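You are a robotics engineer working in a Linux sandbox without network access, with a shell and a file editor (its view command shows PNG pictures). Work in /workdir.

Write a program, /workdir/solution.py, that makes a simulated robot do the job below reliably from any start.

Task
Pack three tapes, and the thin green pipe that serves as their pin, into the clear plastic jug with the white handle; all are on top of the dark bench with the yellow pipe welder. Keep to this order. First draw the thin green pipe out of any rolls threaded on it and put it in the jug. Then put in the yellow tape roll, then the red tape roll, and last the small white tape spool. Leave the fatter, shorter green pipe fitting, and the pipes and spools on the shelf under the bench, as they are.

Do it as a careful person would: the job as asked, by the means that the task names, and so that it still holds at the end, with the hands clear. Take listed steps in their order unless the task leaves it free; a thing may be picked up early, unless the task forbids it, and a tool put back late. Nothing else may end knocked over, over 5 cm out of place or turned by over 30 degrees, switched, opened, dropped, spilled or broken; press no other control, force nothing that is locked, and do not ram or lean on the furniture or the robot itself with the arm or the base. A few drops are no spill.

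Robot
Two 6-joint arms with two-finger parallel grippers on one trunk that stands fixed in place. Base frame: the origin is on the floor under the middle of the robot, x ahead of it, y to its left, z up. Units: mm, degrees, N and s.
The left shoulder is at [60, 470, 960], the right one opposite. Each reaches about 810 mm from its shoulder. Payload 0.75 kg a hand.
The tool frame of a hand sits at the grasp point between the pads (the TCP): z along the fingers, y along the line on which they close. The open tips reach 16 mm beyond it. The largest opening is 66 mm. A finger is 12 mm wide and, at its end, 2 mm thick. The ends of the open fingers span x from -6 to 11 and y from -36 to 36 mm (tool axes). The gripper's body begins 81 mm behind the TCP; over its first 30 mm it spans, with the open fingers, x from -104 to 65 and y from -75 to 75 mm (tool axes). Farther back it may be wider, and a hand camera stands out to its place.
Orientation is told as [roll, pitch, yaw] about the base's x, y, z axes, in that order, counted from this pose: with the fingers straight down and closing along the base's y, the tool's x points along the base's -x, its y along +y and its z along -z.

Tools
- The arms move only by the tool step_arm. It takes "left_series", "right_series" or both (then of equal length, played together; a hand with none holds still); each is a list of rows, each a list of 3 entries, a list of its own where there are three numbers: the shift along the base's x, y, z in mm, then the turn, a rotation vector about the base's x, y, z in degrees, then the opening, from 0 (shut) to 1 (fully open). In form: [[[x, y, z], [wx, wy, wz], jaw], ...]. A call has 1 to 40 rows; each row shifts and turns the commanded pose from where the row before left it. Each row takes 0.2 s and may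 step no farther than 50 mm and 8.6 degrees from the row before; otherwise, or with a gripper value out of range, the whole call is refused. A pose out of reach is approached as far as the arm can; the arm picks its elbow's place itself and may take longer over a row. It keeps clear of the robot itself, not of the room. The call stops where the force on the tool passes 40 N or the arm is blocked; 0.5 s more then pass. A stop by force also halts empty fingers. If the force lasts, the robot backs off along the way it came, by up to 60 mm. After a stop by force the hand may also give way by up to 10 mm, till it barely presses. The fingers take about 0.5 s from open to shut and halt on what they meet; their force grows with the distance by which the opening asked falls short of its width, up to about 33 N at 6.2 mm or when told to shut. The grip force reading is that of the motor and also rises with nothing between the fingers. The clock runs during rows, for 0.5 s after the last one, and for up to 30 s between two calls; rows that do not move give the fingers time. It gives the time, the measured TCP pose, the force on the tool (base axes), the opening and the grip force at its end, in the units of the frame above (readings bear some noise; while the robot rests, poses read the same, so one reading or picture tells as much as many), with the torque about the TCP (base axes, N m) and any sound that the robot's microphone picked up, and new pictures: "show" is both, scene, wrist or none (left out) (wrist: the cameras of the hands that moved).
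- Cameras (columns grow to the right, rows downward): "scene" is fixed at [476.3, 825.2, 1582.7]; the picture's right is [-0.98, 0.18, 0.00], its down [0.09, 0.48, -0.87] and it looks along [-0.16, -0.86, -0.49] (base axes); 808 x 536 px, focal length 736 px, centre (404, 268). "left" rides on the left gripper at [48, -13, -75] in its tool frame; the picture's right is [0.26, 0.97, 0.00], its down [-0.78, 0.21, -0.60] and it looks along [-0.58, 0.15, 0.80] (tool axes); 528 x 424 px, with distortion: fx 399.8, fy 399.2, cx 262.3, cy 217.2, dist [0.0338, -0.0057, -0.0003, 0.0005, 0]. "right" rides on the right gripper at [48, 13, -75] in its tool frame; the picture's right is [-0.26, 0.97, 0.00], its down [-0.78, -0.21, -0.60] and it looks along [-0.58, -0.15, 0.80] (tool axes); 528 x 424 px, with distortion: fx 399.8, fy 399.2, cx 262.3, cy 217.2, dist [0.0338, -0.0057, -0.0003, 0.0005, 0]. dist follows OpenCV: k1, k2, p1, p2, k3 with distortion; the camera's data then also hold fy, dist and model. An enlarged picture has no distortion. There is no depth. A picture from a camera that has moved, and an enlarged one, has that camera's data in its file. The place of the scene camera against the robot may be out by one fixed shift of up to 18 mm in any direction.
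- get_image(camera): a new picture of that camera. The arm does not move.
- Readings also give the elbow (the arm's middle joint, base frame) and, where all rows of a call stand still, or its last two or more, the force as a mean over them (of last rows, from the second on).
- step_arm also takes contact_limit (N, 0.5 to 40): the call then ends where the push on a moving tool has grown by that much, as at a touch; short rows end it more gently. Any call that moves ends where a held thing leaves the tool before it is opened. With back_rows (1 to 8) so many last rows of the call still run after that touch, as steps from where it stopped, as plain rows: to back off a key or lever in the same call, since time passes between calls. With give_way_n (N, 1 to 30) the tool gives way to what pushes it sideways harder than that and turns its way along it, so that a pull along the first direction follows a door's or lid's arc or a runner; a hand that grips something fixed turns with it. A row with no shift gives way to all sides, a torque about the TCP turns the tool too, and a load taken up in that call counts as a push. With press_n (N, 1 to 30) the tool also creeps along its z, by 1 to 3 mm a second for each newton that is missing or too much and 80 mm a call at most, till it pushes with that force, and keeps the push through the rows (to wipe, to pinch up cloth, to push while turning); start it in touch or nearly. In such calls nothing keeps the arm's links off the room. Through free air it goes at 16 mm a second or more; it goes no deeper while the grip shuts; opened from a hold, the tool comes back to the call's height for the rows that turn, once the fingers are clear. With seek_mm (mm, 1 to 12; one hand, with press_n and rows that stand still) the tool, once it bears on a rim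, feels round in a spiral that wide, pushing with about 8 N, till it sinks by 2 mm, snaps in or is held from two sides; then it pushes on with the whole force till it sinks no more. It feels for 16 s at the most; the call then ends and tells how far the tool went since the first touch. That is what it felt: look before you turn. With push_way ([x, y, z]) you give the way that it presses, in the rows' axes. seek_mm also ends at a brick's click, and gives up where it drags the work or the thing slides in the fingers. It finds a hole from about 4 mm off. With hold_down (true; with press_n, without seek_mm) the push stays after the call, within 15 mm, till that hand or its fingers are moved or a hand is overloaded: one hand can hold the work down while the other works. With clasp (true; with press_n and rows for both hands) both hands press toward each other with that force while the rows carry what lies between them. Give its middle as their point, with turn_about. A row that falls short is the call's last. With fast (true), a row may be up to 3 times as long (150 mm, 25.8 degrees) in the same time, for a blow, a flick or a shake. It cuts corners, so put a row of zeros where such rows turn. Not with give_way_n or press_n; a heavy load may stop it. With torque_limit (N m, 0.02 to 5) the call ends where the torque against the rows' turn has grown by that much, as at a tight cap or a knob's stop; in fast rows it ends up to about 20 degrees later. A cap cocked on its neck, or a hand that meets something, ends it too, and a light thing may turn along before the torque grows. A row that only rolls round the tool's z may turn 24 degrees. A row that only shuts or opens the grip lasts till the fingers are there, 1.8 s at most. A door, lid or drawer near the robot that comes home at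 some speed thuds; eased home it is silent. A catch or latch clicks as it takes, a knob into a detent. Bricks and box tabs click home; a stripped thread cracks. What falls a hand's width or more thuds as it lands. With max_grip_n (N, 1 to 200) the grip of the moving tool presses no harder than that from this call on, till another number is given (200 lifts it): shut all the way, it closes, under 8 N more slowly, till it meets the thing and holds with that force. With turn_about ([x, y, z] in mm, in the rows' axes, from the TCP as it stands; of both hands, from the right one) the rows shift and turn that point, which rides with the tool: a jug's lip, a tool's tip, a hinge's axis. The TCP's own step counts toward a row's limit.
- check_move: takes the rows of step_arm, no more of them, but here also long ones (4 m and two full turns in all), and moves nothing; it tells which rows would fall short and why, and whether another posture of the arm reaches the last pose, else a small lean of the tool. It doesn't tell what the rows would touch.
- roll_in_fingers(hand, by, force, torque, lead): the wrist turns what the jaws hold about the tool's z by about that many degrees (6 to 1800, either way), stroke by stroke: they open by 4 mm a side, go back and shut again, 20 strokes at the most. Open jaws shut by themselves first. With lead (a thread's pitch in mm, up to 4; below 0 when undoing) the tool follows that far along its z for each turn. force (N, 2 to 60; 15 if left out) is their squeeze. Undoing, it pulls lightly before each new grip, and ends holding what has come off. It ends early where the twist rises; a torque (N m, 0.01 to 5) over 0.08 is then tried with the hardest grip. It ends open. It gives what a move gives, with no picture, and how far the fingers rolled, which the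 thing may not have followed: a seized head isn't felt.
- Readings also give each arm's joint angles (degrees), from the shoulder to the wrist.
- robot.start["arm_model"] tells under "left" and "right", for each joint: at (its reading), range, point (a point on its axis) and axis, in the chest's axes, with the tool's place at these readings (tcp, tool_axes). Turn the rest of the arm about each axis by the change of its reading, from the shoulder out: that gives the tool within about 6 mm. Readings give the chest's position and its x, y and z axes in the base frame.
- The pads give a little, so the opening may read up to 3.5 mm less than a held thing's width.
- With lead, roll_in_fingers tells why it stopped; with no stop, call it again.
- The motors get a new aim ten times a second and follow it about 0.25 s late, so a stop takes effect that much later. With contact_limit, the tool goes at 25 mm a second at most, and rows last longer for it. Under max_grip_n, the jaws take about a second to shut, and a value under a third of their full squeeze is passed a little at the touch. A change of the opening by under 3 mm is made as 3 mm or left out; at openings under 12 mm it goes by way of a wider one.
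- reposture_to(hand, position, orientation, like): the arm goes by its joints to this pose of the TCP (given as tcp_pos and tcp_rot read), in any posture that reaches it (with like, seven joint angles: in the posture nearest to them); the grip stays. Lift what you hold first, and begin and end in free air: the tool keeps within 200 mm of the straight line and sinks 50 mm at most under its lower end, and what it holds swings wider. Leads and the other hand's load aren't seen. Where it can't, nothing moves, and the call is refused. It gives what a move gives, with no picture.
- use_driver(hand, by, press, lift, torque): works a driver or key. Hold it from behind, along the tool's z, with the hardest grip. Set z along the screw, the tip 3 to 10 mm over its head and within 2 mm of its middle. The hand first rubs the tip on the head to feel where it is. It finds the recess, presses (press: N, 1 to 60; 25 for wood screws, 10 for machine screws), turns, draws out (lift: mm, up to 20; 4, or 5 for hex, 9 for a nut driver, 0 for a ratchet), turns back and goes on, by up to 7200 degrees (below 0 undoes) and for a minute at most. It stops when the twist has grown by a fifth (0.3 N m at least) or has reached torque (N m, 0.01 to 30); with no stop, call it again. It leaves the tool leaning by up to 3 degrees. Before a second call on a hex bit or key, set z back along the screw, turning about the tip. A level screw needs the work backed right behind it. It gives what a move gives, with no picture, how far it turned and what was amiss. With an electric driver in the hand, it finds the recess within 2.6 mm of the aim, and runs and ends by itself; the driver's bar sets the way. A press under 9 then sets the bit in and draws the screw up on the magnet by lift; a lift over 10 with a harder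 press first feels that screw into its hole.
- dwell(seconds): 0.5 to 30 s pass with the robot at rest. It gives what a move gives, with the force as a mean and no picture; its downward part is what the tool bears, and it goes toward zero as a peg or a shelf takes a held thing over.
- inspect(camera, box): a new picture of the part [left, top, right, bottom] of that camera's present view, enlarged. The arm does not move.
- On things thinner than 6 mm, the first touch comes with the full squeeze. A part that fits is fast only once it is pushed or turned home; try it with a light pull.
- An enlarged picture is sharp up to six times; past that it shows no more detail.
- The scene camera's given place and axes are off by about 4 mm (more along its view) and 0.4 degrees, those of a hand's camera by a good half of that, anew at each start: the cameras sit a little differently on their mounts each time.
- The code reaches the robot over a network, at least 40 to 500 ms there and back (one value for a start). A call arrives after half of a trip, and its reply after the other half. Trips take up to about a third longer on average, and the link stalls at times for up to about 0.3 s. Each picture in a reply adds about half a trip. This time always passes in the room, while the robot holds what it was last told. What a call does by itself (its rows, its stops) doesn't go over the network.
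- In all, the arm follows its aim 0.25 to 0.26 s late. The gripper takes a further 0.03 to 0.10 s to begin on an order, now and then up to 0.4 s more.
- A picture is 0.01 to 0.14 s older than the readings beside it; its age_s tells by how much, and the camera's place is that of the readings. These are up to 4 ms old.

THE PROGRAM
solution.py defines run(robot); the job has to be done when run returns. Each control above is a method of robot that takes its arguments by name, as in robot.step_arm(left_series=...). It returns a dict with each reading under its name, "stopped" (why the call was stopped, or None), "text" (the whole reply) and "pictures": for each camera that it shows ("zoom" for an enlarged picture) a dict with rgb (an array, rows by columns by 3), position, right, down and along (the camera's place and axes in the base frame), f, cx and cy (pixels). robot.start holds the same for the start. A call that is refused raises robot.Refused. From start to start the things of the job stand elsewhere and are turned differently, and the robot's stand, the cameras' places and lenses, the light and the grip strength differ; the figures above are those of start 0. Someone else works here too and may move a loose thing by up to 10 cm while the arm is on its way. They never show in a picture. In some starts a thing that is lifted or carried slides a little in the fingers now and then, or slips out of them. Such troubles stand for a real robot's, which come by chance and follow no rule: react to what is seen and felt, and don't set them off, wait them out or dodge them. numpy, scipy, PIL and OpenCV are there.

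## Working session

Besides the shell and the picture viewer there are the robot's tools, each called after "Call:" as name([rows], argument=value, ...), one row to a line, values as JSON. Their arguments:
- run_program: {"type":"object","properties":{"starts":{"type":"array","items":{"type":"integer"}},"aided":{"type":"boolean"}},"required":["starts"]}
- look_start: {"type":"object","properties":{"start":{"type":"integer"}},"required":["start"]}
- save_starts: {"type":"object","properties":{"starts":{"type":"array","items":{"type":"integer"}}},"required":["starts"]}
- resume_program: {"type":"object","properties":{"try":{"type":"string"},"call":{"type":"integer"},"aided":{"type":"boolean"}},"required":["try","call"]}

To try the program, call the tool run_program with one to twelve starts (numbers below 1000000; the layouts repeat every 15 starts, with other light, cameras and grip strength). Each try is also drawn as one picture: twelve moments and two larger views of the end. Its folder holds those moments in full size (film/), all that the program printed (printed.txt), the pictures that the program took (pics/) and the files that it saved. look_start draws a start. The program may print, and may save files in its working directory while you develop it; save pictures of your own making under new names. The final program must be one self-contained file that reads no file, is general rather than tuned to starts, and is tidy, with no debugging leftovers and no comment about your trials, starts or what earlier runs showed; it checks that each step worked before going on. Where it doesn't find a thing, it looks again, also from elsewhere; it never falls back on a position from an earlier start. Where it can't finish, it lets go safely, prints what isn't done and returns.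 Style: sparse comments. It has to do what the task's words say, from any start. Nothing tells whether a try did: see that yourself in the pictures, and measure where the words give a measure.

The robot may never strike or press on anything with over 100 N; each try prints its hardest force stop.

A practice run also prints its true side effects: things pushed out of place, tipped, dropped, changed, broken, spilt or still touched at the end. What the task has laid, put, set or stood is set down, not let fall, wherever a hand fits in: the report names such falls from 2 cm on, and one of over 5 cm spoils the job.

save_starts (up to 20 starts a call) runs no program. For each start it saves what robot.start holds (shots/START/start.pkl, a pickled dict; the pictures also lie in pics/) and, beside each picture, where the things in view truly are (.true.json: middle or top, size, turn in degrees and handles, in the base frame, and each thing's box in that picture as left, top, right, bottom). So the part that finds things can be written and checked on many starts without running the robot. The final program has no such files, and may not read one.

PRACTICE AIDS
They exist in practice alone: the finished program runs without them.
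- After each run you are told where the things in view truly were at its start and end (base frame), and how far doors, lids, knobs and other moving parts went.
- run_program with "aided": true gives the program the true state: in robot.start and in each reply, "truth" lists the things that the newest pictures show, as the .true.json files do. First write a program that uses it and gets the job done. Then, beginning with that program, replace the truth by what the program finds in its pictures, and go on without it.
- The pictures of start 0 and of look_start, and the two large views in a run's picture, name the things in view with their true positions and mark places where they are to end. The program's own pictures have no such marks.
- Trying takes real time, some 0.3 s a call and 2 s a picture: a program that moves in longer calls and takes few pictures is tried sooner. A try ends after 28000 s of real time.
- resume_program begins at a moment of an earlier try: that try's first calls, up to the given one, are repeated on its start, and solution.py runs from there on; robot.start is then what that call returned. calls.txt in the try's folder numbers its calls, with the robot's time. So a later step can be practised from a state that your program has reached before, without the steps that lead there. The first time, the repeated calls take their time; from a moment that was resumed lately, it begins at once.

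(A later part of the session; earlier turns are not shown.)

```bash
cd /workdir; cat src/f_plan.py
```

```text
class Poses:
    """Hand poses to choose from, with the opening they need and a cost for their own kind."""

    def __init__(self, p, R, opening, cost):
        self.p, self.R, self.opening, self.cost = p, R, opening, cost

    def rated(self, arm, brush, ignore=()):
        return self.cost + arm.rate(self.p, self.R, self.opening, brush, ignore)

    def rated_at(self, shifts, arm):
        """The costs if the thing stood elsewhere and the other arm were out of the way."""
        p, R = (shifts[:, None] + self.p).reshape(-1, 3), np.tile(self.R, (len(shifts), 1, 1))
        return self.cost + arm.rate(p, R, self.opening, ("bench",), ORDER + ("arm",)).reshape(len(shifts), -1)


def upward(R):
    """Axes for a ring whose z points up rather than down and whose x runs downhill."""
    z = R[:, 2] * (1 if R[2, 2] >= 0 else -1)
    x = unit(np.cross(np.cross(UP, z), z)) if z[2] < 0.9999 else np.array([1.0, 0, 0])
    return np.stack([x, np.cross(z, x), z], -1)


def grasps(world, name):
    """The pipe is taken across near an end, a roll by its wall, the spool across, and either by its faces when on edge."""
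    shape, (centre, axes) = SHAPES[name], world.pose[name]
    axes = upward(axes)
    middle, headings = (shape.radius + shape.hole) / 2, np.arange(0, 360, 15)
    if name == "pipe":
        lying = axes[2, 2] < 0.8
        heading, tilt, end, spin = grid(headings, [25, 35, 45, 60, 75, 90] if lying else [15, 25, 35, 45, 55, 65],
                                        [-1, 1] if lying else [1], [0, 180] if lying else [0])
        R = hand_axes(heading, np.where(end > 0, tilt, 180 - tilt), spin)
        at, opening, cost = end[:, None] * (shape.height / 2 - 13) * UP, 38, ((tilt - 42) / 24) ** 2
    elif axes[2, 2] < 0.6:
        heading, spin = grid(headings, [-90, 90])
        R = hand_axes(heading, 90, spin)
        at, opening, cost = -(middle - 4) * level(heading), shape.height + 26, 0 * heading
    elif shape.radius > 29:
        heading, tilt, side = grid(headings, [0, 10, 20, 30, 40], [-1, 1])
        R = hand_axes(heading, tilt)
        at, opening, cost = side[:, None] * middle * R[:, :, 1] + (shape.height / 2 - 6.5) * UP, 38, over(tilt, 15, 14)
    else:
        heading, tilt = grid(headings, [0, 10, 20, 30, 40, 50])
        R = hand_axes(heading, tilt)
        at, opening, cost = np.zeros((len(R), 3)) + UP, 66, over(tilt, 15, 20)
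    p, R = centre + (at - R @ [3.3, 0, 9]) @ axes.T, axes @ R
    tips = np.vstack([finger_points(opening, sign, [16]) for sign in (-1, 1)])
    low = np.maximum(world.bench + 2 - placed(tips, p, R)[..., 2].min(1), 0)
    for roll in set(ORDER[1:]) - world.lost if name == "pipe" else ():
        cost = cost + over(world.distance_to(roll)(p + R @ [3.3, 0, 9]), 22, -3)
    cost = cost + over(low, 1, 2) + over(angle_between(R[:, :, 2], -UP), 50, 12)
    return Poses(p + low[:, None] * UP, R, opening, np.where(low < 7, cost, np.inf))


def forks(world, puller):
    """The open fingertips lie on the top roll, one on either side of the pipe. The pulling arm flexes outward
    under its load and takes the rolls a little way with it."""
    name = world.threaded()[0]
    heading, tilt = grid(np.arange(0, 360, 7.5), [58, 66, 74])
    R = hand_axes(heading, tilt)
    top = world.pose[name][0] + SHAPES[name].height / 2 * UP
    top[:2] += (world.pose["pipe"][0] - top)[:2] / 3 + 3 * unit((top - puller.shoulder)[:2])
    return Poses(top - R @ [9, 0, 13], R, 44, over(tilt, 66, -14))


def teamwork(puller, holder, shifts, fork=None):
    """The cost of each fork pose together with each grasp of the pipe, for each shift of the stack."""
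    world, pull = puller.world, grasps(puller.world, "pipe")
    if fork:
        holding = np.zeros((1, 1))
    else:
        fork = forks(world, puller)
        ready = Poses(fork.p + 40 * unit(0.3 * UP - fork.R[:, :, 2]), fork.R, fork.opening, 0)
        holding = fork.rated_at(shifts, holder) + ready.rated_at(shifts, holder) / 2
    pulling = pull.rated_at(shifts, puller) + pull.rated_at(shifts + 50 * UP, puller) / 2
    pulling += over(length(world.pose["pipe"][0] + shifts - puller.shoulder), 600, 80)[:, None]
    able = np.flatnonzero(np.isfinite(pulling).any(0))
    tips, rest = puller.points(pull.opening)
    points, grace = placed(np.vstack([tips, rest]), pull.p[able], pull.R[able]), np.r_[[14] * len(tips), [-4] * len(rest)]
    together = np.full((len(fork.p), len(pull.p)), np.inf)
    for k in np.flatnonzero(np.isfinite(holding).any(0) & (len(able) > 0)):
        gaps = [holder.distance(points + lift * UP, fork.p[k], fork.R[k], fork.opening) + grace for lift in (0, 45, 90)]
        together[k, able] = crowding(np.min(gaps, (0, 2)))
    return holding[:, :, None] + pulling[:, None] + together


def landings(world, name, hold, axes, places, costs):
    """Hand poses that stand a held thing on the bench at one of some places, with its axes as given but for a turn."""
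    place, angle = grid(np.arange(len(places)), np.arange(-180, 180, 7.5))
    R = rotation(angle[:, None] * UP) @ axes @ hold[1].T
    centre = places[place] * [1, 1, 0] + (world.bench + SHAPES[name].rest_height(axes)) * UP
    return Poses(centre - R @ hold[0], R, 20, costs[place] + (angle / 120) ** 2)


def erect(hold, axes):
    """Axes that stand the pipe on the end away from the hand."""
    top = axes[:, 2] * -np.sign(hold[0] @ hold[1][:, 2])
    return rotation(unit(np.cross(top, UP)) * angle_between(top, UP)) @ axes


def release(arm, name, hold, opening):
    """The pose that lets a held thing farthest down into the jug, and its cost. The pipe goes in aslant, so that
    it does not stay standing and catch a roll."""
    jug, shape = SHAPES["jug"], SHAPES[name]
    foot = arm.world.pose["jug"][0] - jug.height / 2 * UP
    heading, tilt, spin = grid(heading_of(foot - arm.shoulder) + np.arange(-40, 41, 20), np.arange(0, 81, 5),
                               np.arange(-75, 76, 25) if name == "pipe" else [0])
    R = hand_axes(heading, tilt, spin)
    R = R[np.isfinite(arm.strain(np.tile(foot + 120 * UP - 25 * unit(foot - arm.shoulder), (len(R), 1)), R))]
    offsets = np.stack(grid(*[np.arange(-24, 25, 6.0)] * 2, [0]), -1)
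    offsets = offsets[length(offsets) < 25]
    hand = np.vstack([finger_points(opening, sign, np.arange(16, -74, -8.0), 3) for sign in (-1, 1)] + [arm.body[arm.body[:, 2] > -135]])
    best = np.inf, None, None
    for axes in R:
        thing, parts = placed(shape.points, *hold) @ axes.T, hand @ axes.T
        p = offsets - axes @ hold[0] * [1, 1, 0]
        needs = [jug.lowest(length((p[:, None] + q)[..., :2]), margin) - q[:, 2] for q, margin in ((thing, 7), (parts, 9))]
        p[:, 2] = np.hstack(needs).max(1)
        inside = length((p[:, None] + thing)[..., :2]).max(1) < jug.radius - jug.wall - 9
        cost = (p[:, 2] + thing[:, 2].min() - jug.floor) / 25 + arm.strain(foot + p, np.tile(axes, (len(p), 1, 1)))
        if name == "pipe":
            axis = upward(axes @ hold[1])[:, 2]
            base, way = (offsets - shape.height / 2 * axis)[:, :2], unit(axis[:2])
            run = np.sqrt(np.maximum((base @ way) ** 2 + jug.foot ** 2 - dot(base, base), 0)) - base @ way
            cost += over(run, 82, -8) + over(angle_between(axis, UP), 30, -5)
        cost = np.where(inside, cost + over(length(offsets), 0, 40), np.inf)
        if cost.min() < best[0]:
            best = cost.min(), foot + p[cost.argmin()], axes
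    return best


def lookouts(arm, target, turn):
    """Poses from which the hand's camera sees a point between its open fingers."""
    swing, slope, away = grid(np.arange(-75, 76, 15), [15, 25, 35, 45, 55], [310, 370, 430, 500])
    heading = heading_of(target - arm.shoulder) + swing
    R = hand_axes(heading, slope - 31)
    ray = np.sin(np.radians(slope))[:, None] * level(heading) - np.cos(np.radians(slope))[:, None] * UP
    p = target - away[:, None] * ray - R @ (arm.eye * [1, 0, 1])
    cost = ((swing - turn) / 25) ** 2 + ((slope - 42) / 15) ** 2 + ((away - 370) / 60) ** 2
    return Poses(p, R, 66, cost + over(p[:, 2], arm.world.bench + 280, 20) + over(p[:, 2], arm.world.bench + 200, -25))


def hidden(arm, poses, points, claims):
    """The share of some white points that each lookout misses: out of frame, behind its fingers or the other hand,
    or against the pale floor."""
    world, other, eye = arm.world, arm.world.other(arm), poses.p + poses.R @ arm.eye
    rays = unit((points - eye[:, None]) @ poses.R)
    gaps = arm.distance(arm.eye + np.arange(50, 131, 10)[:, None, None, None] * rays, np.zeros(3), np.eye(3), 66).min(0)
    missed = np.maximum(ramp(gaps, 9, 2), ramp(angle_between(rays, arm.gaze), 24, 30))
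    ground = eye[:, :1] + (points[:, 0] - eye[:, :1]) * (eye[:, 2:] - world.bench) / (eye[:, 2:] - points[:, 2])
    missed = np.maximum(missed, 0.6 * ramp(world.front() - ground, 50, 100))
    lines = points + np.linspace(0.1, 0.7, 10)[:, None, None, None] * (eye[:, None] - points)
    for pose in claims:
        missed = np.maximum(missed, 0.4 * (other.whole_distance(lines, pose).min(0) < 8))
    return missed.mean(1)


def path_into_jug(arm, name, hold, opening):
    """The pose over the jug's rim and the one at which a held thing is let go."""
    _, p, R = release(arm, name, hold, opening)
    if p is None:
        raise Setback(f"the {arm.side} hand cannot reach into the jug")
    tips = np.vstack([placed(SHAPES[name].points, *hold), arm.points(opening)[0]])
    lowest = tips[(tips @ R[2]).argmin()]
    lift = max(arm.world.bench + SHAPES["jug"].height + 25 - (p + R @ lowest)[2], 0) * UP
    axes = arm.within_reach(p + lift, R)
    return (p + lift + (R - axes) @ lowest, axes), (p, R)
```

```bash
cd /workdir; cat src/a_base.py src/e_arm.py
```

```text
import contextlib
import itertools

import cv2
import numpy as np
from scipy.spatial.transform import Rotation

ORDER = ("pipe", "yellow", "red", "white")
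UP = np.array([0.0, 0.0, 1.0])
FINGERS_DOWN = np.diag([-1.0, 1.0, -1.0])


class Setback(Exception):
    """A step did not work; the job looks again and retries."""


class Stop(Setback):
    """The robot has ended a move early."""


class Unfinished(Exception):
    """The job cannot go on."""


def unit(v):
    v = np.asarray(v, float)
    return v / np.maximum(np.linalg.norm(v, axis=-1, keepdims=True), 1e-9)


def dot(a, b):
    return (a * b).sum(-1)


def rotation(vector):
    return Rotation.from_rotvec(vector, degrees=True).as_matrix()


def turn_of(R):
    return Rotation.from_matrix(R).as_rotvec(degrees=True)


def level(degrees):
    a = np.radians(degrees)
    return np.stack([np.cos(a), np.sin(a), np.zeros_like(a)], -1)


def heading_of(v):
    return np.degrees(np.arctan2(v[..., 1], v[..., 0]))


def frame_along(z):
    z = unit(z)
    x = unit(np.cross(np.where(abs(z[..., 1:2]) < 0.9, [0, 1, 0], [1, 0, 0]), z))
    return np.stack([x, np.cross(z, x), z], -1)


def ramp(x, zero, one):
    return np.clip((x - zero) / (one - zero), 0, 1)


def grid(*axes):
    return [a.ravel() for a in np.meshgrid(*axes, indexing="ij")]


def length(v):
    return np.linalg.norm(v, axis=-1)


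def angle_between(a, b):
    return np.degrees(np.arccos(np.clip(dot(unit(a), unit(b)), -1, 1)))


def within_span(p):
    """Whether one of the hands could get to a place on the bench."""
    return (np.hypot(p[..., 0] - 60, abs(p[..., 1]) - 470) < 730) & (p[..., 0] > 220) & (p[..., 0] < 640) & (abs(p[..., 1]) < 520)


def over(x, start, scale):
    """A cost that sets in where x passes start, in the direction of scale."""
    return np.maximum((x - start) / scale, 0) ** 2


def euler(*angles):
    return Rotation.from_euler("ZYZ", np.stack(np.broadcast_arrays(*angles), -1), degrees=True).as_matrix()


def hand_axes(heading, tilt, spin=0):
    """Tool axes with the fingers leaning from straight down toward a heading."""
    return euler(heading, -np.asarray(tilt), spin) @ FINGERS_DOWN


def placed(points, p, R):
    return p[..., None, :] + points @ np.swapaxes(R, -1, -2)


def held(p, R, pose):
    """A pose in the axes of a hand at p and R."""
    return R.T @ (pose[0] - p), R.T @ pose[1]


def carried(p, R, hold):
    return p + R @ hold[0], R @ hold[1]
def crowding(gap):
    return np.where(gap > 4, over(gap, 28, -10) + over(gap, 14, -3), np.inf)


class Arm:
    """Geometry and motion of one arm. Poses are true ones, as far as the pictures have told them."""

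    UPPER, FORE, HAND, REACH = 305.9, 300.0, 199.7, 588.0
    # The lead in degrees that a command needs before each joint moves, and its stiffness in N mm a degree.
    STICTION, STIFFNESS = np.array([0.15, 1.0, 0.6, 0, 0, 0]), 5000.0

    def __init__(self, world, side):
        sign = 1 if side == "left" else -1
        self.world, self.side, self.shoulder = world, side, np.array([60.0, 470 * sign, 960])
        self.boxes = np.sort(HAND * [1, -sign, 1], axis=1)
        self.eye, self.gaze = np.array([48, -13 * sign, -75]), unit([-0.58, 0.15 * sign, 0.8])
        self.body = np.vstack([box_points(box, step) for box, step in zip(self.boxes, (15, 15, 24, 28, 36))])
        self.jaw, self.load, self.slack, self.error = self.read("gripper_width"), {}, np.zeros(6), np.zeros(6)
        self.pressing = None

    def read(self, key):
        return np.array(self.world.reply[f"{self.side}_{key}"], float)

    def reading(self):
        return self.read("tcp_pos"), Rotation.from_euler("xyz", self.read("tcp_rot"), degrees=True).as_matrix() @ FINGERS_DOWN

    def corrected(self, p, R):
        return p + self.error[:3], rotation(self.error[3:]) @ R

    def pose(self):
        return self.corrected(*self.reading())

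    def aloft(self):
        return self.pose()[0][2] > self.world.bench + 170

    def angles(self, p, R):
        """Waist, shoulder, elbow, forearm roll, wrist bend and hand roll for poses."""
        R = rotation(-self.error[3:]) @ R
        wrist = p - self.error[:3] - self.HAND * R[..., 2] - self.shoulder
        elbow = np.arccos(np.clip((dot(wrist, wrist) - self.UPPER ** 2 - self.FORE ** 2) / (2 * self.UPPER * self.FORE), -1, 1))
        lean = angle_between(wrist, UP) - np.degrees(np.arctan2(np.sin(elbow), self.UPPER / self.FORE + np.cos(elbow)))
        waist, elbow = heading_of(wrist), np.degrees(elbow)
        M = np.swapaxes(euler(waist, lean + elbow, 0), -1, -2) @ R
        return np.stack([waist, lean, elbow, heading_of(M[..., 2]), angle_between(M[..., 2], UP), heading_of(M[..., 2, :] * [-1, 1, 1])], -1)

    def chain(self, q):
        """The elbow, the wrist, and the pose that would be read at joint angles."""
        waist, lean, bend, *hand = np.moveaxis(q, -1, 0)
        elbow = self.shoulder + self.UPPER * euler(waist, lean, 0)[..., 2]
        fore = euler(waist, lean + bend, 0)
        wrist, R = elbow + self.FORE * fore[..., 2], fore @ euler(*hand)
        return elbow, wrist, wrist + self.HAND * R[..., 2], R

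    def jacobian(self):
        """The shift and turn of the tool for a degree of each joint."""
        p, R = self.chain(self.angles(*self.pose()) + np.eye(7, 6, -1) / 10)[2:]
        return 10 * np.hstack([p[1:] - p[0], turn_of(R[1:] @ R[0].T)]).T

    def points(self, opening):
        """The load and the fingertips, then the rest of the hand, in tool axes."""
        fingers = [np.vstack([finger_points(opening, sign, heights, 3) for sign in (-1, 1)])
                   for heights in ([16, 6, -6, -20], [-33, -45, -55, -68])]
        load = [placed(SHAPES[name].points, *pose) for name, pose in self.load.items()]
        return np.vstack(load + fingers[:1]), np.vstack([fingers[1], self.body])

    def distance(self, points, p, R, opening):
        """From points to this hand at a pose."""
        q = (points - p) @ R
        gaps = [length(q - np.clip(q, *box)) for box in self.boxes]
        q[..., 1] = abs(q[..., 1]) - opening / 2
        return np.min(gaps + [length(q - np.clip(q, *box)) for box in FINGER_BOXES], 0)

    def whole_distance(self, points, pose=None):
        pose = pose or self.pose()
        elbow, wrist = self.chain(self.angles(*pose))[:2]
        along = np.clip((points - wrist) @ (elbow - wrist) / self.FORE ** 2, 0, 1)
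        return np.minimum(self.distance(points, *pose, self.jaw), length(points - wrist - along[..., None] * (elbow - wrist)) - 40)

    def strain(self, p, R):
        """Grows toward the ends of the joints and toward a straight elbow or wrist."""
        q = self.angles(p, R)
        lean, elbow, roll, bend, twist = q[:, 1], q[:, 2], abs(q[:, 3]), q[:, 4], abs(q[:, 5])
        cost = over(elbow, 52, -20) + over(elbow, 35, -4) + over(lean, 66, 8) + over(bend, 28, -10) + over(bend, 105, 10)
        cost += (roll ** 2 + twist ** 2) / 100 ** 2
        able = (elbow > 25) & (elbow < 140) & (lean < 75) & (bend > 13) & (bend < 121) & (roll < 155) & (twist < 155)
        return np.where(able, cost, np.inf)

    def clearance(self, p, R, opening, brush=(), ignore=()):
        """The least gap at each pose. Fingertips and load may brush what is named in brush."""
        tips, rest = self.points(opening)
        elbow, wrist = self.chain(self.angles(p, R))[:2]
        forearm = wrist[:, None] + np.linspace(0, 1, 9)[:, None] * (elbow - wrist)[:, None]
        points = np.concatenate([placed(np.vstack([tips, rest]), p, R), forearm], 1)
        thickness = np.r_[np.zeros(len(tips) + len(rest)), np.full(9, 32)]
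        gap = np.full(len(p), 60.0)
        for name, distance in self.world.obstacles(self):
            if name not in ignore:
                first = len(tips) if name in brush else 0
                gap = np.minimum(gap, (distance(points[:, first:]) - thickness[first:]).min(1))
        return gap

    def rate(self, p, R, opening, brush=(), ignore=()):
        """The cost of each pose; infinite where it is out of reach or too close to something."""
        cost = self.strain(p, R)
        able = np.flatnonzero(np.isfinite(cost))
        for k in range(0, len(able), 200):
            part = able[k:k + 200]
            cost[part] += crowding(self.clearance(p[part], R[part], opening, brush, ignore))
        return cost

    def within_reach(self, p, R):
        """Leans the hand outward where the wrist would be too far from the shoulder."""
        span, way = length(p - self.shoulder), unit(p - self.shoulder)
        cosine = (span ** 2 + self.HAND ** 2 - self.REACH ** 2) / (2 * span * self.HAND)
        excess = np.maximum(angle_between(R[..., 2], way) - np.degrees(np.arccos(np.clip(cosine, -1, 1))), 0)
        return rotation(excess[..., None] * unit(np.cross(R[..., 2], way))) @ R

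    def line(self, start, end, stride):
        """Joint angles along a straight line of the TCP."""
        (p0, R0), (p1, R1) = start, end
        turn = turn_of(R1 @ R0.T)
        s = np.linspace(0, 1, int(max(length(p1 - p0) / stride, length(turn) / 5)) + 2)[1:, None]
        p = p0 + s * (p1 - p0)
        return self.angles(p, self.within_reach(p, rotation(s * turn) @ R0))

    def sweep(self, a, b, brush, ignore, arch=0):
        """An even move of the joints, or one arched by the shoulder, with its gaps and a cost that grows with length,
        closeness and carrying off the bench."""
        steps = np.hypot(length(np.diff(self.chain(np.linspace(a, b, 9))[2], axis=0)).sum() / 22, abs(b - a).max() / 9)
        q = np.linspace(a, b, int(steps) + 2)[1:]
        q[:, 1] -= arch * np.sin(np.linspace(0, np.pi, len(q) + 1)[1:])
        p, R = self.corrected(*self.chain(q)[2:])
        gap = np.minimum(self.clearance(p, R, self.jaw, brush, ignore), self.world.bench + 420 - p[:, 2])
        overhang = over(p[:, 0], self.world.front() - 20, -25) if self.load else 0
        return q, gap, steps * (1 + (over(gap, 50, -7) + overhang).mean())

    def route(self, p, R, brush=(), ignore=()):
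        """The best of the ways that leave the start, cross and come in to the goal."""
        ends, sides = (self.pose(), (p, R)), []
        least_gap = min(10, *(self.clearance(at[None], axes[None], self.jaw, brush, ignore)[0] for at, axes in ends)) - 3
        for order, (at, axes) in zip((1, -1), ends):
            up, back = grid([0, 40, 90, 150, 210], [0, 60, 130])
            stops = at + up[:, None] * UP + back[:, None] * unit((axes[:, 0] - axes[:, 2]) * [1, 1, 0])
            leaning = self.within_reach(stops, np.tile(axes, (len(stops), 1, 1)))
            able = (self.strain(stops, leaning) < 9) & (stops[:, 2] < self.world.bench + 360)
            able[0] = True
            q = self.angles(stops[able], leaning[able])
            sides.append([(stop, self.sweep(*[q[0], stop][::order], brush, ignore)) for stop in q])
        pairs = sorted(itertools.product(*sides), key=lambda pair: pair[0][1][2] + pair[1][1][2])
        best, least = None, np.inf
        for arch, ((a, first), (b, last)) in itertools.product((0, 9), pairs):
            if first[2] + last[2] + abs(b - a).max() / 9 + 4 * arch < least:
                legs = [first, self.sweep(a, b, brush, ignore, arch), last]
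                cost = sum(leg[2] for leg in legs) + 4 * arch
                if cost < least and min(leg[1].min() for leg in legs) > least_gap:
                    best, least = [leg for leg in legs if leg[2] > 0.1], cost
        if best is None:
            raise Setback(f"the {self.side} hand has no free way")
        return [np.concatenate([leg[k] for leg in best]) for k in (0, 1)] if best else ([], [])

    def rows(self, q):
        """Rows from the present joint angles through others, with a lead where a joint turns round."""
        q = np.vstack([self.angles(*self.pose()), q])
        slack, anchor = [self.slack], q[0]
        for now in q[1:]:
            moved = abs(now - anchor) > 0.15
            slack.append(np.where(moved, np.sign(now - anchor) * self.STICTION, slack[-1]))
            anchor = np.where(moved, now, anchor)
        self.slack = slack[-1]
        p, R = self.chain(q + slack)[2:]
        return [row for step in zip(np.diff(p, axis=0), turn_of(R[1:] @ R[:-1].transpose(0, 2, 1))) for row in self.split(*step)]

    def split(self, shift=(0, 0, 0), turn=(0, 0, 0), count=1):
        count = max(count, int(max(length(shift) / 45, length(turn) / 8)) + 1)
        return [[[float(v) / count for v in shift], [float(v) / count for v in turn], float(np.clip(self.jaw / 66, 0, 1))]] * count

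    def bear(self, force, anchor):
        """Adds a force on what the hand touches, and takes back its sideways force and its drift from an anchor."""
        (now, axes), (levers, hinges) = self.pose(), np.split(self.jacobian().T, 2, 1)
        torque = np.degrees(levers @ force)
        slack = np.where(abs(torque) > 100 * length(force), np.sign(torque) * self.STICTION, self.slack)
        torque += np.degrees(levers @ (0.25 * self.read("wrist_force") * [1, 1, 0])) * bool(self.pressing)
        lead = torque / self.STIFFNESS + slack - self.slack
        step = np.array([lead @ levers + 0.6 * (anchor[0] - now) * [1, 1, 0], lead @ hinges + 0.4 * turn_of(anchor[1] @ axes.T)])
        steps, before, start = self.pressing or (0, self.slack, self.reading()[0])
        self.pressing, self.slack = (steps + step, before, start), slack
        self.send(self.split(*step, 2))

    def relax(self):
        """Takes back the force that bear has built up, as far as the hand has not followed it."""
        if self.pressing:
            (shift, turn), self.slack, start = self.pressing
            self.pressing = None
            self.send(self.split(self.reading()[0] - start - shift, -turn, 3))

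    def send(self, rows):
        for k in range(0, len(rows), 40):
            stopped = self.world.call("step_arm", **{self.side + "_series": rows[k:k + 40]})["stopped"]
            for arm in self.world.arms.values() if stopped else ():
                arm.slack, arm.pressing = np.zeros(6), None
            if self.load and (self.read("gripper_width") < 6 or "left the tool" in str(stopped)):
                self.world.drop(self)
                raise Setback(f"the {self.side} hand lost what it held")
            if stopped:
                raise Stop(stopped)

    def glide(self, p, R, stride=10):
        self.send(self.rows(self.line(self.pose(), (p, R), stride)))

    def settle(self, p, R, tolerance=2.5, tries=4):
        """The joints are soft and stick, so what is left over is commanded again."""
        for _ in range(tries):
            now, axes = self.pose()
            if length(p - now) < tolerance and length(turn_of(R @ axes.T)) < 3:
                break
            self.glide(p, R)

    def travel(self, p, R, brush=(), jaw=None):
        """Goes in long calls through free air, and in short ones that correct each other close to things.
        Below the jug's rim it looks between them whether all still stands where it did."""
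        self.jaw = jaw or self.jaw
        way, gap = self.route(p, R, brush)
        done, last = 0, self.angles(*self.pose())
        height = self.chain(np.vstack([last, *way]))[2][:, 2] - self.world.bench
        wary = (height[1:] < SHAPES["jug"].height + 25) & (np.diff(height) < 5) & (not self.load)
        while done < len(way):
            count = 1
            while (done + count < len(way) and count < (max(gap[done:done + count + 1].min(), 0) / 17) ** 2.5
                   and not (wary[done + count] and (count > 4 or not wary[done]))):
                count += 1
            if wary[done] and len(way) - done > 2:
                self.world.check(self)
            part = way[done:done + count]
            self.send(self.rows(part + np.linspace(1, 0, count + 1)[1:, None] * (self.angles(*self.pose()) - last)))
            done, last = done + count, part[-1]
        self.settle(p, R, 6, 2)

    def shift(self, way, tolerance=8):
        p, R = self.pose()
        self.settle(p + way, self.within_reach(p + way, R), tolerance, 2)

    def withdraw(self):
        """Leaves whatever the hand is among, by the freest way up or back, and the jug straight up."""
        (p, R), world = self.pose(), self.world
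        tips = placed(self.points(self.jaw)[0], p, R)
        if "jug" in world.pose and world.distance_to("jug")(tips).min() < -8:
            return self.shift((world.bench + SHAPES["jug"].height + 25 - tips[:, 2].min()) * UP, 15)
        ways = unit(np.array([[0.2], [0.7], [2], [20]]) * UP - R[:, 2])
        at = (p + np.arange(15, 76, 15)[:, None, None] * ways).reshape(-1, 3)
        gaps = self.clearance(at, np.tile(R, (len(at), 1, 1)), self.jaw).reshape(-1, len(ways))
        self.shift(60 * ways[np.minimum(gaps, 15).sum(0).argmax()], 15)

    def grip(self, opening):
        self.jaw = opening
        self.send(self.split(count=2))
```

```bash
cd /workdir; cat src/b_shapes.py; cat pl2.py; cat src/z_dev.py z_stop.py 2>/dev/null; ls; ls src; ls tmp
```

```text
def cylinder_distance(q, radius, hole, height):
    r = np.hypot(q[..., 0], q[..., 1])
    a, b = np.maximum(r - radius, hole - r), abs(q[..., 2]) - height / 2
    return np.hypot(np.maximum(a, 0), np.maximum(b, 0)) + np.minimum(np.maximum(a, b), 0)


def box_points(box, step):
    q = np.stack(grid(*(np.linspace(lo, hi, int((hi - lo) / step) + 2) for lo, hi in box.T)), -1)
    return q[((q == box[0]) | (q == box[1])).any(1)]


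def circle(radius, z, step):
    n = max(8, int(2 * np.pi * radius / step))
    out = level(np.arange(n) * 360 / n)
    return radius * out + z * UP, np.cross(UP, out), out, 2 * np.pi * radius / n


def side_lines(eye, low, high, height, step):
    n = max(2, int(height / step))
    t = np.tile((np.arange(n) + 0.5) / n, 2)
    radius = low + (high - low) * (eye[:, 2] / height + 0.5)
    cosine = radius / np.maximum(np.hypot(eye[:, 0], eye[:, 1]), 1e-6)
    half = np.degrees(np.arccos(np.clip(cosine, -1, 1)))
    out = level(heading_of(eye)[:, None] + half[:, None] * np.repeat([-1, 1], n))
    q = (low + (high - low) * t)[:, None] * out + (t[:, None] - 0.5) * height * UP
    return q, unit((high - low) * out + height * UP), out, height / n * (cosine < 1)[:, None]


def join(eye, parts, clear_parts):
    """Outline points, their outward normals across the view, their lengths, and which are of clear plastic."""
    points, normals, lengths, clear = [], [], [], []
    for k, (q, along, out, ds) in enumerate(parts):
        across = np.cross(along, unit(eye[:, None] - q))
        points.append(np.broadcast_to(q, across.shape))
        normals.append(unit(across) * np.sign(dot(across, out))[..., None])
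        lengths.append(ds * length(across))
        clear.append(np.full(across.shape[1], k < clear_parts))
    return np.hstack(points), np.hstack(normals), np.hstack(lengths), np.hstack(clear)


class Ring:
    """A roll, spool or pipe: a hollow cylinder about its own z."""

    def __init__(self, colour, radius, hole, height, core, floors):
        self.colour, self.radius, self.hole, self.height, self.core, self.floors = colour, radius, hole, height, core, floors
        self.mark, self.mark_size = np.zeros(3), radius
        self.points = np.vstack([circle(radius, z, 12)[0] for z in np.linspace(-0.5, 0.5, int(height / 20) + 2) * height])

    def distance(self, q):
        return cylinder_distance(q, self.radius, self.hole, self.height)

    def rest_height(self, R):
        return self.height / 2 * abs(R[..., 2, 2]) + self.radius * length(R[..., 2, :2])

    def stances(self):
        """Ways to stand, the likeliest first: axes, and the heights over the bench of what it may stand on."""
        slim = self.height > 2 * self.radius
        return [(np.eye(3)[None], self.floors), (euler(np.arange(0, 180, 10), 90, 0), [0, 18] if slim else [0]),
                (euler(*grid(np.arange(0, 360, 20), [30, 50, 72] if slim else [18, 36, 65]), 0), [0])]

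    def outline(self, eye, step):
        parts = [side_lines(eye, self.radius, self.radius, self.height, step)]
        for end in (-1, 1):
            q, along, out, ds = circle(self.radius, end * self.height / 2, step)
            cap = end * eye[:, None, 2] > self.height / 2
            wall = dot(out, eye[:, None] - q) > 0
            parts.append((q, along, out + end * UP, ds * (cap != wall)))
        if self.core:
            q, along, out, ds = circle(self.core, 0, step)
            face = np.sign(eye[:, None, 2:]) * self.height / 2 * UP
            facing = (abs(eye[:, 2:]) - self.height / 2) / length(eye)[:, None]
            parts.append((q + face, along, -out, ds * ramp(facing, 0.1, 0.3)))
        return join(eye, parts, 0)


class Jug:
    """A clear, slightly conical beaker with a white handle toward its own x."""

    colour, radius, foot, height, wall, floor, tube = "white", 58.4, 51.0, 150.0, 2.0, 4.0, 6.0
    handle = np.array([[58, 0, 53.8], [83, 0, 53.8], [90, 0, 51], [93, 0, 43], [93, 0, -25],
                       [90, 0, -33], [83, 0, -36.2], [55, 0, -36.2]], float)
    points = np.vstack([circle(radius, height / 2, 20)[0], circle(foot, -height / 2, 20)[0], handle])
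    mark, mark_size, floors = handle[3:5].mean(0), tube, [0]

    def stances(self):
        return [(euler(np.arange(0, 360, 12), 0, 0), self.floors)]

    def rest_height(self, R):
        return self.height / 2 * R[..., 2, 2]

    def distance(self, q):
        lo, hi = self.handle.min(0) - self.tube, self.handle.max(0) + self.tube
        grip = length(q - np.clip(q, [0, lo[1], -self.height / 2], hi))
        return np.minimum(cylinder_distance(q, self.radius, -self.radius, self.height), grip)

    def lowest(self, off_axis, margin):
        """How far over its foot a point can be let down, this far from the axis."""
        wall = (off_axis + margin + self.wall - self.foot) / (self.radius - self.foot) * self.height
        return np.clip(wall, self.floor, self.height + margin)

    def outline(self, eye, step):
        foot, rim = self.foot - self.wall / 2, self.radius - self.wall / 2
        body = [side_lines(eye, foot, rim, self.height, step), circle(rim, self.height / 2, step)]
        q, along, out, ds = circle(foot, -self.height / 2, step)
        body.append((q, along, out, ds * (dot(out, eye[:, None] - q) > 0)))
        lengths = np.r_[0, np.cumsum(length(np.diff(self.handle, axis=0)))]
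        s = np.arange(step / 4, lengths[-1], step / 2)
        line = np.stack([np.interp(s, lengths, c) for c in self.handle.T], -1)
        along = unit(np.gradient(line, axis=0))
        out = unit(np.cross(along, eye[:, None] - line))
        return join(eye, body + [(line + k * self.tube * out, along, k * out, step / 2) for k in (-1, 1)], len(body))


class Fitting(Ring):
    def stances(self):
        return super().stances()[:1]


SHAPES = {"jug": Jug(),
          "yellow": Ring("yellow", 31, 16, 19, 20.3, [0, 17.7, 36]),
          "pipe": Ring("green", 9.9, 6.5, 110, None, [0]),
          "red": Ring("red", 31, 16, 19, 20.3, [0, 17.2, 36]),
          "white": Ring("white", 28, 10, 16.5, 12.5, [0, 19, 38]),
          "fitting": Fitting("green", 20, 12, 24, None, [0, 20, 40, 60, 80])}

# A finger's cross-sections in tool axes: z, least x, greatest x, inner and outer face beyond half the opening.
FINGER = np.array([[16, -2, 9, 0, 2], [0, -6.5, 12, 0.5, 9], [-20, -14, 17, 2.5, 17],
                   [-45, -25, 27, 5, 26], [-55, -26, 28, 6, 27], [-73, -19, 19, 6, 27]], float)
FINGER_BOXES = [np.array([[a[1], a[3], a[0] - 12], [a[2], a[4], a[0] + 10]]) for a in FINGER[1:5]]
# The right hand's rail, cameras, motor and wrist as boxes in tool axes.
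HAND = np.array([[[-22, -75, -96], [22, 75, -73]], [[20, -1, -100], [66, 27, -70]], [[-115, -22, -134], [-20, 22, -92]],
                 [[-38, -38, -135], [32, 38, -96]], [[-32, -34, -225], [32, 34, -135]]], float)


def finger_points(opening, sign, heights, across=2):
    z, u, v = grid(heights, np.linspace(0, 1, across), [0, 1])
    x0, x1, inner, outer = (np.interp(-z, -FINGER[:, 0], c) for c in FINGER.T[1:])
    return np.stack([x0 + u * (x1 - x0), sign * (opening / 2 + inner + v * (outer - inner)), z], -1)
# compact trace of each pull: pl2.py run [which...]
import sys,pickle,re,numpy as np
from scipy.spatial.transform import Rotation
np.set_printoptions(precision=0,suppress=True,linewidth=220)
run='runs/'+sys.argv[1]; C=pickle.load(open(f'{run}/calls.pkl','rb')); L=open(f'{run}/log.txt').read().split('\n')
SH={'left':np.array([60,470,960]),'right':np.array([60,-470,960])}; n=0; starts=[]
f=lambda v,k=0:'('+','.join(f'{x:.{k}f}'.replace('-0','0') if abs(x)<.5/10**k else f'{x:.{k}f}' for x in v)+')'
for l in L:
    m=re.match(r'\s+(\d+) ',l)
    if m: n=int(m[1])
    if l.startswith('pull'): starts.append((n,l))
for i,(n,l) in enumerate(starts):
    if len(sys.argv)>2 and str(i) not in sys.argv[2:]: continue
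    h=l.split()[2]; p=l.split()[1]; r0=C[n][2]; print(l,'puller rot',r0[p+'_tcp_rot'],'grip',r0[p+'_grasp_force'])
    def B(s):
        u=(np.array(r0[s+'_tcp_pos'])-SH[s])*[1,1,0]; u/=np.linalg.norm(u); return np.array([u,[-u[1],u[0],0],[0,0,1]])
    Bh,Bp=B(h),B(p); o={}
    for k in range(n,n+60):
        tool,opt,r=C[k][:3]
        if tool!='step_arm': break
        s='left' if 'left_series' in opt else 'right'; rows=opt[s+'_series']
        T={}
        for t in sorted(r.get('truth',[]),key=lambda t:-t['centre'][2]):
            key={'short water pipe':'p','insulating tape':'y','thread tape':'w'}.get(t['name'])
            if key and key not in T: T[key]=(np.array(t['centre']),t.get('tilt',0)); o.setdefault(key,T[key][0])
        print(k,'H' if s==h else 'P',f(B(s)@np.sum([x[0] for x in rows],0)),'| H',f(Bh@(np.array(r[h+'_tcp_pos'])-r0[h+'_tcp_pos']),1),f(Bh@r[h+'_wrist_force']),'| P',f(Bp@(np.array(r[p+'_tcp_pos'])-r0[p+'_tcp_pos'])),f(Bp@r[p+'_wrist_force']),'w',r[p+'_gripper_width'],'|',*[k+f(Bp@(T[k][0]-o[k]))+('/%d'%T[k][1] if T[k][1]>1 else '') for k in 'pyw' if k in T],('STOP '+r['stopped'][:60]) if r['stopped'] else '')
        if r[p+'_gripper_width']>30 or r[p+'_gripper_width']<6 or r[p+'_tcp_pos'][2]-r0[p+'_tcp_pos'][2]>70: break


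_dp = Job.draw_pipe
def _dp2(self, puller, holder):
    _dp(self, puller, holder)
    self.glance(holder, "yellow", self.at("yellow"), 0)
    raise SystemExit
Job.draw_pipe = _dp2
_run2 = run
def run(robot):
    try: _run2(robot)
    except SystemExit: pass
an.py
an2.py
an3.py
build.sh
col.py
crop.py
dat.py
dev.py
ds.py
dv.py
ed.py
ev.py
exp1.py
exp2.py
exp3.py
exp4.py
exp5.py
lg.py
lib0.py
mont.py
old
ov.py
ov2.py
pics
pl.py
pl2.py
rec.py
rp.py
runs
rv.py
shots
sm.py
solution.py
src
start0
stub
t1.py
t2.py
t3.py
tmp
topv.py
tp.py
z_dev.py
z_fault.py
z_fault2.py
z_stop.py
a_base.py
b_shapes.py
c_view.py
d_world.py
e_arm.py
f_plan.py
g_job.py
a.txt
b.txt
cal.py
ck.py
ck1.txt
ck2.txt
ds.pkl
e1
e1.py
e2
e2.py
e3.py
e4.py
edge.py
err.pkl
err.py
err2.py
fk.py
fk2.py
fm.py
g.py
hint.py
hit.py
jz.py
l13.py
m.png
m1.png
m2.png
rt.py
scene0.png
scene1.png
scene2.png
scene3.png
```

```bash
cd /workdir; cat z_dev.py; cat build.sh; python3 pl2.py 023_start110 0 | cut -c1-200; python3 pl2.py 023_start112 0 | cut -c1-200
```

```text
import pickle as _pk, time as _tm, traceback as _tb
_LOG = open("log.txt", "w")
_CALLS = []; _LOOKS = {}
np.set_printoptions(precision=1, suppress=True, linewidth=200)
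def log(*a):
    print(*a, file=_LOG, flush=True)
def _short(rep):
    out = []
    for t in rep.get("truth", []):
        k = {"short water pipe": "P", "plastic jug": "J", "insulating tape": "T", "thread tape": "W"}.get(t["name"])
        if k: out.append("%s%d,%d,%d/%d" % (k, *t["centre"], t.get("tilt", 0)))
    return " ".join(out)
_call = World.call
def _logged_call(self, tool, **o):
    rep = _call(self, tool, **o)
    keep = {k: v for k, v in rep.items() if k != "pictures"}
    keep["pictures"] = {c: {k: v for k, v in p.items() if k != "rgb"} for c, p in rep.get("pictures", {}).items()}
    _CALLS.append((tool, o, keep, dict(self.pose), {s: dict(a.load) for s, a in self.arms.items()}))
    n = len(_CALLS)
    if tool == "step_arm":
        for s in ("left", "right"):
            if s + "_series" in o:
                rows = o[s + "_series"]
                log("   ", n, s[0], rep["time_s"], len(rows), np.sum([r[0] for r in rows], 0), "->", np.array(rep[s + "_tcp_pos"]), np.array(rep[s + "_tcp_rot"]), "F", np.array(rep[s + "_wrist_force"]).round(), "w", rep[s + "_gripper_width"], rep["stopped"] or "", *[l[:200] for l in rep["text"].split("\n") if "out of reach" in l])
    else:
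        log("   ", n, tool, o, _short(rep))
    return rep
World.call = _logged_call
def _fmt(x):
    if isinstance(x, Arm): return x.side
    if isinstance(x, np.ndarray) and x.shape == (3, 3): return "R(%d,%d)" % (heading_of(x[:, 2] - 0.05 * x[:, 0]), angle_between(x[:, 2], -UP))
    if isinstance(x, np.ndarray) and x.ndim == 2: return str(x[:1]) + ".."
    if isinstance(x, (tuple, list)): return "(" + " ".join(_fmt(y) for y in x) + ")"
    if callable(x): return x.__name__
    return str(x)
def _wrap(cls, name, result=False):
    f = getattr(cls, name, None)
    if f is None: return
    def g(self, *a, **k):
        log(name, *([self.side] if cls is Arm else []), *[_fmt(x) for x in a], *[f"{x}={_fmt(y)}" for x, y in k.items()])
        try:
            r = f(self, *a, **k)
        except Setback as e:
            log("SETBACK in", name, e); raise
        if result: log(" =>", name, _fmt(r))
        return r
    setattr(cls, name, g)
for _n in ("watch", "pick", "move_stack", "draw_pipe", "put_in_jug", "let_go", "find", "pack", "recover", "set_down", "pull", "clear_way"): _wrap(Job, _n)
for _n in ("approach", "team", "better_places", "packer", "in_jug"): _wrap(Job, _n, True)
for _n in ("travel", "settle", "bear", "withdraw"): _wrap(Arm, _n)
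pass
_wrap(World, "check"); _wrap(Job, "make_room"); _wrap(Job, "confirm", True); _wrap(World, "hint", True)
_look, _fit = World.look, View.fit
def _logged_look(self, arm, **w):
    state = _pk.loads(_pk.dumps((self.belief.state, self.belief.spread, self.pose, self.lost, self.resting, self.packed, self.back, w, {s: (a.load, a.jaw, a.error) for s, a in self.arms.items()})))
    _LOOKS[len(_CALLS) + 1] = state
    seen = _look(self, arm, **w)
    tilt = lambda R: angle_between(R[:, 2] * np.sign(R[2, 2]), UP)
    log("     saw", *["%s%d,%d,%d/%d%s" % (n[0], *self.pose[n][0], tilt(self.pose[n][1]), "" if n in self.resting else "*") for n in seen], "lost", "".join(sorted(n[0] for n in self.lost)), "b%.0f" % self.bench, "err", arm.error, *["%s%s/%d" % (n[0], h[0], angle_between(h[1][:, 2] * np.sign(h[1][2, 2]), UP)) for n, h in arm.load.items()])
    return seen
World.look = _logged_look
_run = run
def run(robot):
    t0 = _tm.process_time()
    s = robot.start
    _CALLS.append(None); _CALLS.pop()
    try:
        _run(robot)
    except Exception:
        log(_tb.format_exc()); print(_tb.format_exc()[-300:])
    finally:
        keep = {k: v for k, v in s.items() if k != "pictures"}
        keep["pictures"] = {c: {k: v for k, v in p.items() if k != "rgb"} for c, p in s.get("pictures", {}).items()}
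        _pk.dump([("start", {}, keep, {}, {})] + _CALLS, open("calls.pkl", "wb"))
        _pk.dump(_LOOKS, open("looks.pkl", "wb"))
        log("cpu", round(_tm.process_time() - t0), "calls", len(_CALLS))
#!/bin/bash
cd /workdir
python3 - "$@" <<'P'
import sys,glob
files=sorted(glob.glob('src/[a-z]_*.py'))
if 'stub' in sys.argv: files=sorted([f for f in files if '/d_' not in f]+['stub/d_world.py'],key=lambda f:f.split('/')[1])
text='\n\n\n'.join(open(f).read().strip('\n') for f in files)+'\n'
if 'final' not in sys.argv: text+=open('z_dev.py').read()
open('solution.py','w').write(text)
compile(text,'solution.py','exec')
P
pull right left ([ 434.4 -173.5  924.2] R(-38,66)) puller rot [2.7, -38.5, 86.2] grip 25.1
56 P (0,0,0) | H (0.0,0.0,0.0) (3,-1,11) | P (0,0,0) (-1,-2,6) w 18.6 | p(0,0,0) y(0,0,0) w(0,0,0) 
57 H (-2,-1,-19) | H (0.2,-0.1,0.0) (8,-2,15) | P (0,0,0) (0,-1,6) w 18.6 | p(-1,1,0) y(0,0,0) w(0,0,0) 
58 P (7,-1,32) | H (0.0,3.3,0.5) (-16,4,18) | P (1,0,2) (-16,5,-19) w 18.6 | p(2,0,2)/2 y(3,-1,2)/4 w(5,-1,2)/4 
59 P (-1,1,3) | H (0.0,3.5,0.5) (-15,5,17) | P (1,0,2) (-4,-1,-16) w 18.5 | p(2,0,2)/3 y(4,0,2)/5 w(5,-1,2)/5 
60 P (0,0,4) | H (0.0,3.6,0.5) (-13,4,17) | P (1,0,3) (-4,1,-21) w 18.6 | p(3,-1,3)/3 y(4,-1,2)/5 w(7,-1,2)/5 
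61 P (0,0,4) | H (0.0,3.8,0.5) (-6,3,17) | P (1,0,3) (2,-1,-22) w 18.6 | p(3,-1,3)/3 y(4,-1,2)/6 w(7,-1,3)/6 
62 P (1,0,5) | H (0.2,4.4,0.4) (-5,3,16) | P (1,-1,4) (-1,0,-23) w 18.8 | p(3,-1,4)/4 y(5,-1,3)/7 w(8,-1,3)/7 
63 P (0,0,5) | H (0.1,5.7,0.7) (-4,4,18) | P (2,-1,4) (5,-3,-23) w 18.9 | p(5,-1,4)/5 y(7,-1,3)/8 w(10,-1,4)/8 
64 P (0,0,5) | H (0.2,6.7,0.8) (-4,4,17) | P (2,-2,5) (-3,0,-30) w 19.0 | p(5,-1,5)/6 y(8,-1,3)/9 w(12,-1,4)/9 
65 H (-1,-2,-14) | H (0.2,7.3,0.7) (-5,4,20) | P (2,-2,6) (-2,0,-29) w 19.0 | p(6,-2,5)/7 y(8,-1,4)/10 w(12,0,5)/10 
66 P (-1,1,5) | H (0.1,7.4,0.7) (-5,4,21) | P (3,-2,7) (6,-3,-28) w 19.0 | p(7,-1,5)/6 y(9,-2,4)/10 w(12,0,5)/10 
67 P (0,0,5) | H (0.2,7.5,0.7) (-5,4,21) | P (3,-2,7) (4,-3,-30) w 18.9 | p(7,-1,5)/6 y(9,-2,4)/10 w(13,-1,4)/10 
68 P (-4,2,23) | H (0.5,0.2,-0.6) (16,-3,-2) | P (4,4,73) (-7,3,-3) w 0.0 | p(-1,0,6)/16 y(2,-2,4)/16 w(13,0,7)/14 STOP stopped in row 3 (right hand): the held thing left the tool;
pull right left ([ 493.1 -130.4  930.5] R(-44,58)) puller rot [-0.7, -46.6, 89.4] grip 32.8
29 P (0,0,0) | H (0.0,0.0,0.0) (-3,1,13) | P (0,0,0) (-5,2,5) w 18.6 | p(0,0,0)/2 y(0,0,0) w(0,0,0) 
30 H (-2,1,-19) | H (0.1,0.0,-0.3) (-5,1,19) | P (0,0,0) (-6,1,4) w 18.6 | p(0,0,0)/2 y(-1,-1,0) w(0,0,0) 
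31 P (7,-1,37) | H (0.3,-0.1,0.0) (-9,0,20) | P (1,1,1) (-22,8,-20) w 18.6 | p(1,-1,1) y(-1,-1,1)/2 w(0,0,1)/2 
32 P (-1,2,4) | H (0.3,-0.1,0.1) (-7,0,18) | P (1,1,2) (-13,3,-18) w 18.6 | p(1,0,2) y(0,-1,1)/3 w(1,-1,1)/2 
33 P (0,0,5) | H (0.4,-0.3,0.2) (-8,0,19) | P (0,1,2) (-5,1,-19) w 18.6 | p(1,0,2) y(-1,-1,2)/3 w(1,0,1)/3 
34 P (1,0,5) | H (0.5,-0.2,0.4) (-6,1,19) | P (0,1,3) (-1,0,-19) w 18.4 | p(1,0,3) y(0,-1,2)/5 w(3,0,2)/4 
35 P (1,0,6) | H (0.6,1.2,0.4) (-6,1,20) | P (2,0,4) (11,-3,-18) w 18.6 | p(4,0,4)/2 y(2,-1,3)/7 w(6,0,3)/6 
36 P (1,-1,7) | H (0.4,1.8,0.0) (-5,1,19) | P (3,-1,5) (6,-1,-21) w 18.6 | p(6,0,5)/5 y(3,-1,4)/10 w(10,1,4)/9 
37 P (0,0,6) | H (0.4,1.8,0.0) (-3,1,19) | P (3,-1,6) (0,1,-26) w 18.6 | p(7,0,6)/6 y(3,-1,4)/11 w(12,2,5)/10 
38 P (-1,1,6) | H (0.4,2.0,0.0) (-3,2,20) | P (3,-2,7) (4,0,-29) w 18.6 | p(8,0,7)/7 y(3,-1,5)/12 w(13,3,5)/11 
39 P (-1,1,6) | H (0.5,2.2,-0.1) (-3,2,19) | P (3,-2,8) (8,-2,-30) w 18.6 | p(9,0,7)/7 y(4,-2,5)/13 w(15,3,6)/12 
40 P (-4,2,22) | H (0.7,2.7,2.7) (-17,1,-1) | P (2,-3,12) (1,0,1) w 18.7 | p(8,-1,11)/10 y(3,-2,8)/14 w(16,3,10)/14 STOP stopped in row 3 (right hand): the force on the tool passed 
41 H (-7,-1,-56) | H (0.8,2.0,-2.0) (14,-1,17) | P (1,-3,8) (6,-3,2) w 18.7 | p(7,-1,7)/10 y(2,-3,4)/13 w(15,4,5)/13 
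42 H (7,0,51) | H (1.1,2.1,-1.7) (4,-1,1) | P (1,-4,8) (8,-4,1) w 18.7 | p(7,-1,7)/10 y(2,-3,4)/13 w(15,4,6)/13 
43 P (-4,4,-2) | H (1.0,2.5,-1.6) (4,-1,2) | P (1,-2,6) (19,-7,3) w 18.7 | p(8,0,5)/10 y(2,-2,3)/10 w(16,4,4)/9 
44 P (-1,1,-24) | H (1.0,2.6,-1.6) (4,0,-1) | P (1,0,5) (6,-4,13) w 18.7 | p(8,2,5)/10 y(3,-1,3)/9 w(16,5,3)/8 
45 P (0,0,0) | H (0.9,2.7,-1.4) (4,-1,1) | P (1,0,5) (-1,0,0) w 37.8 | p(8,2,5)/10 y(3,-1,3)/9 w(16,6,3)/7 
```

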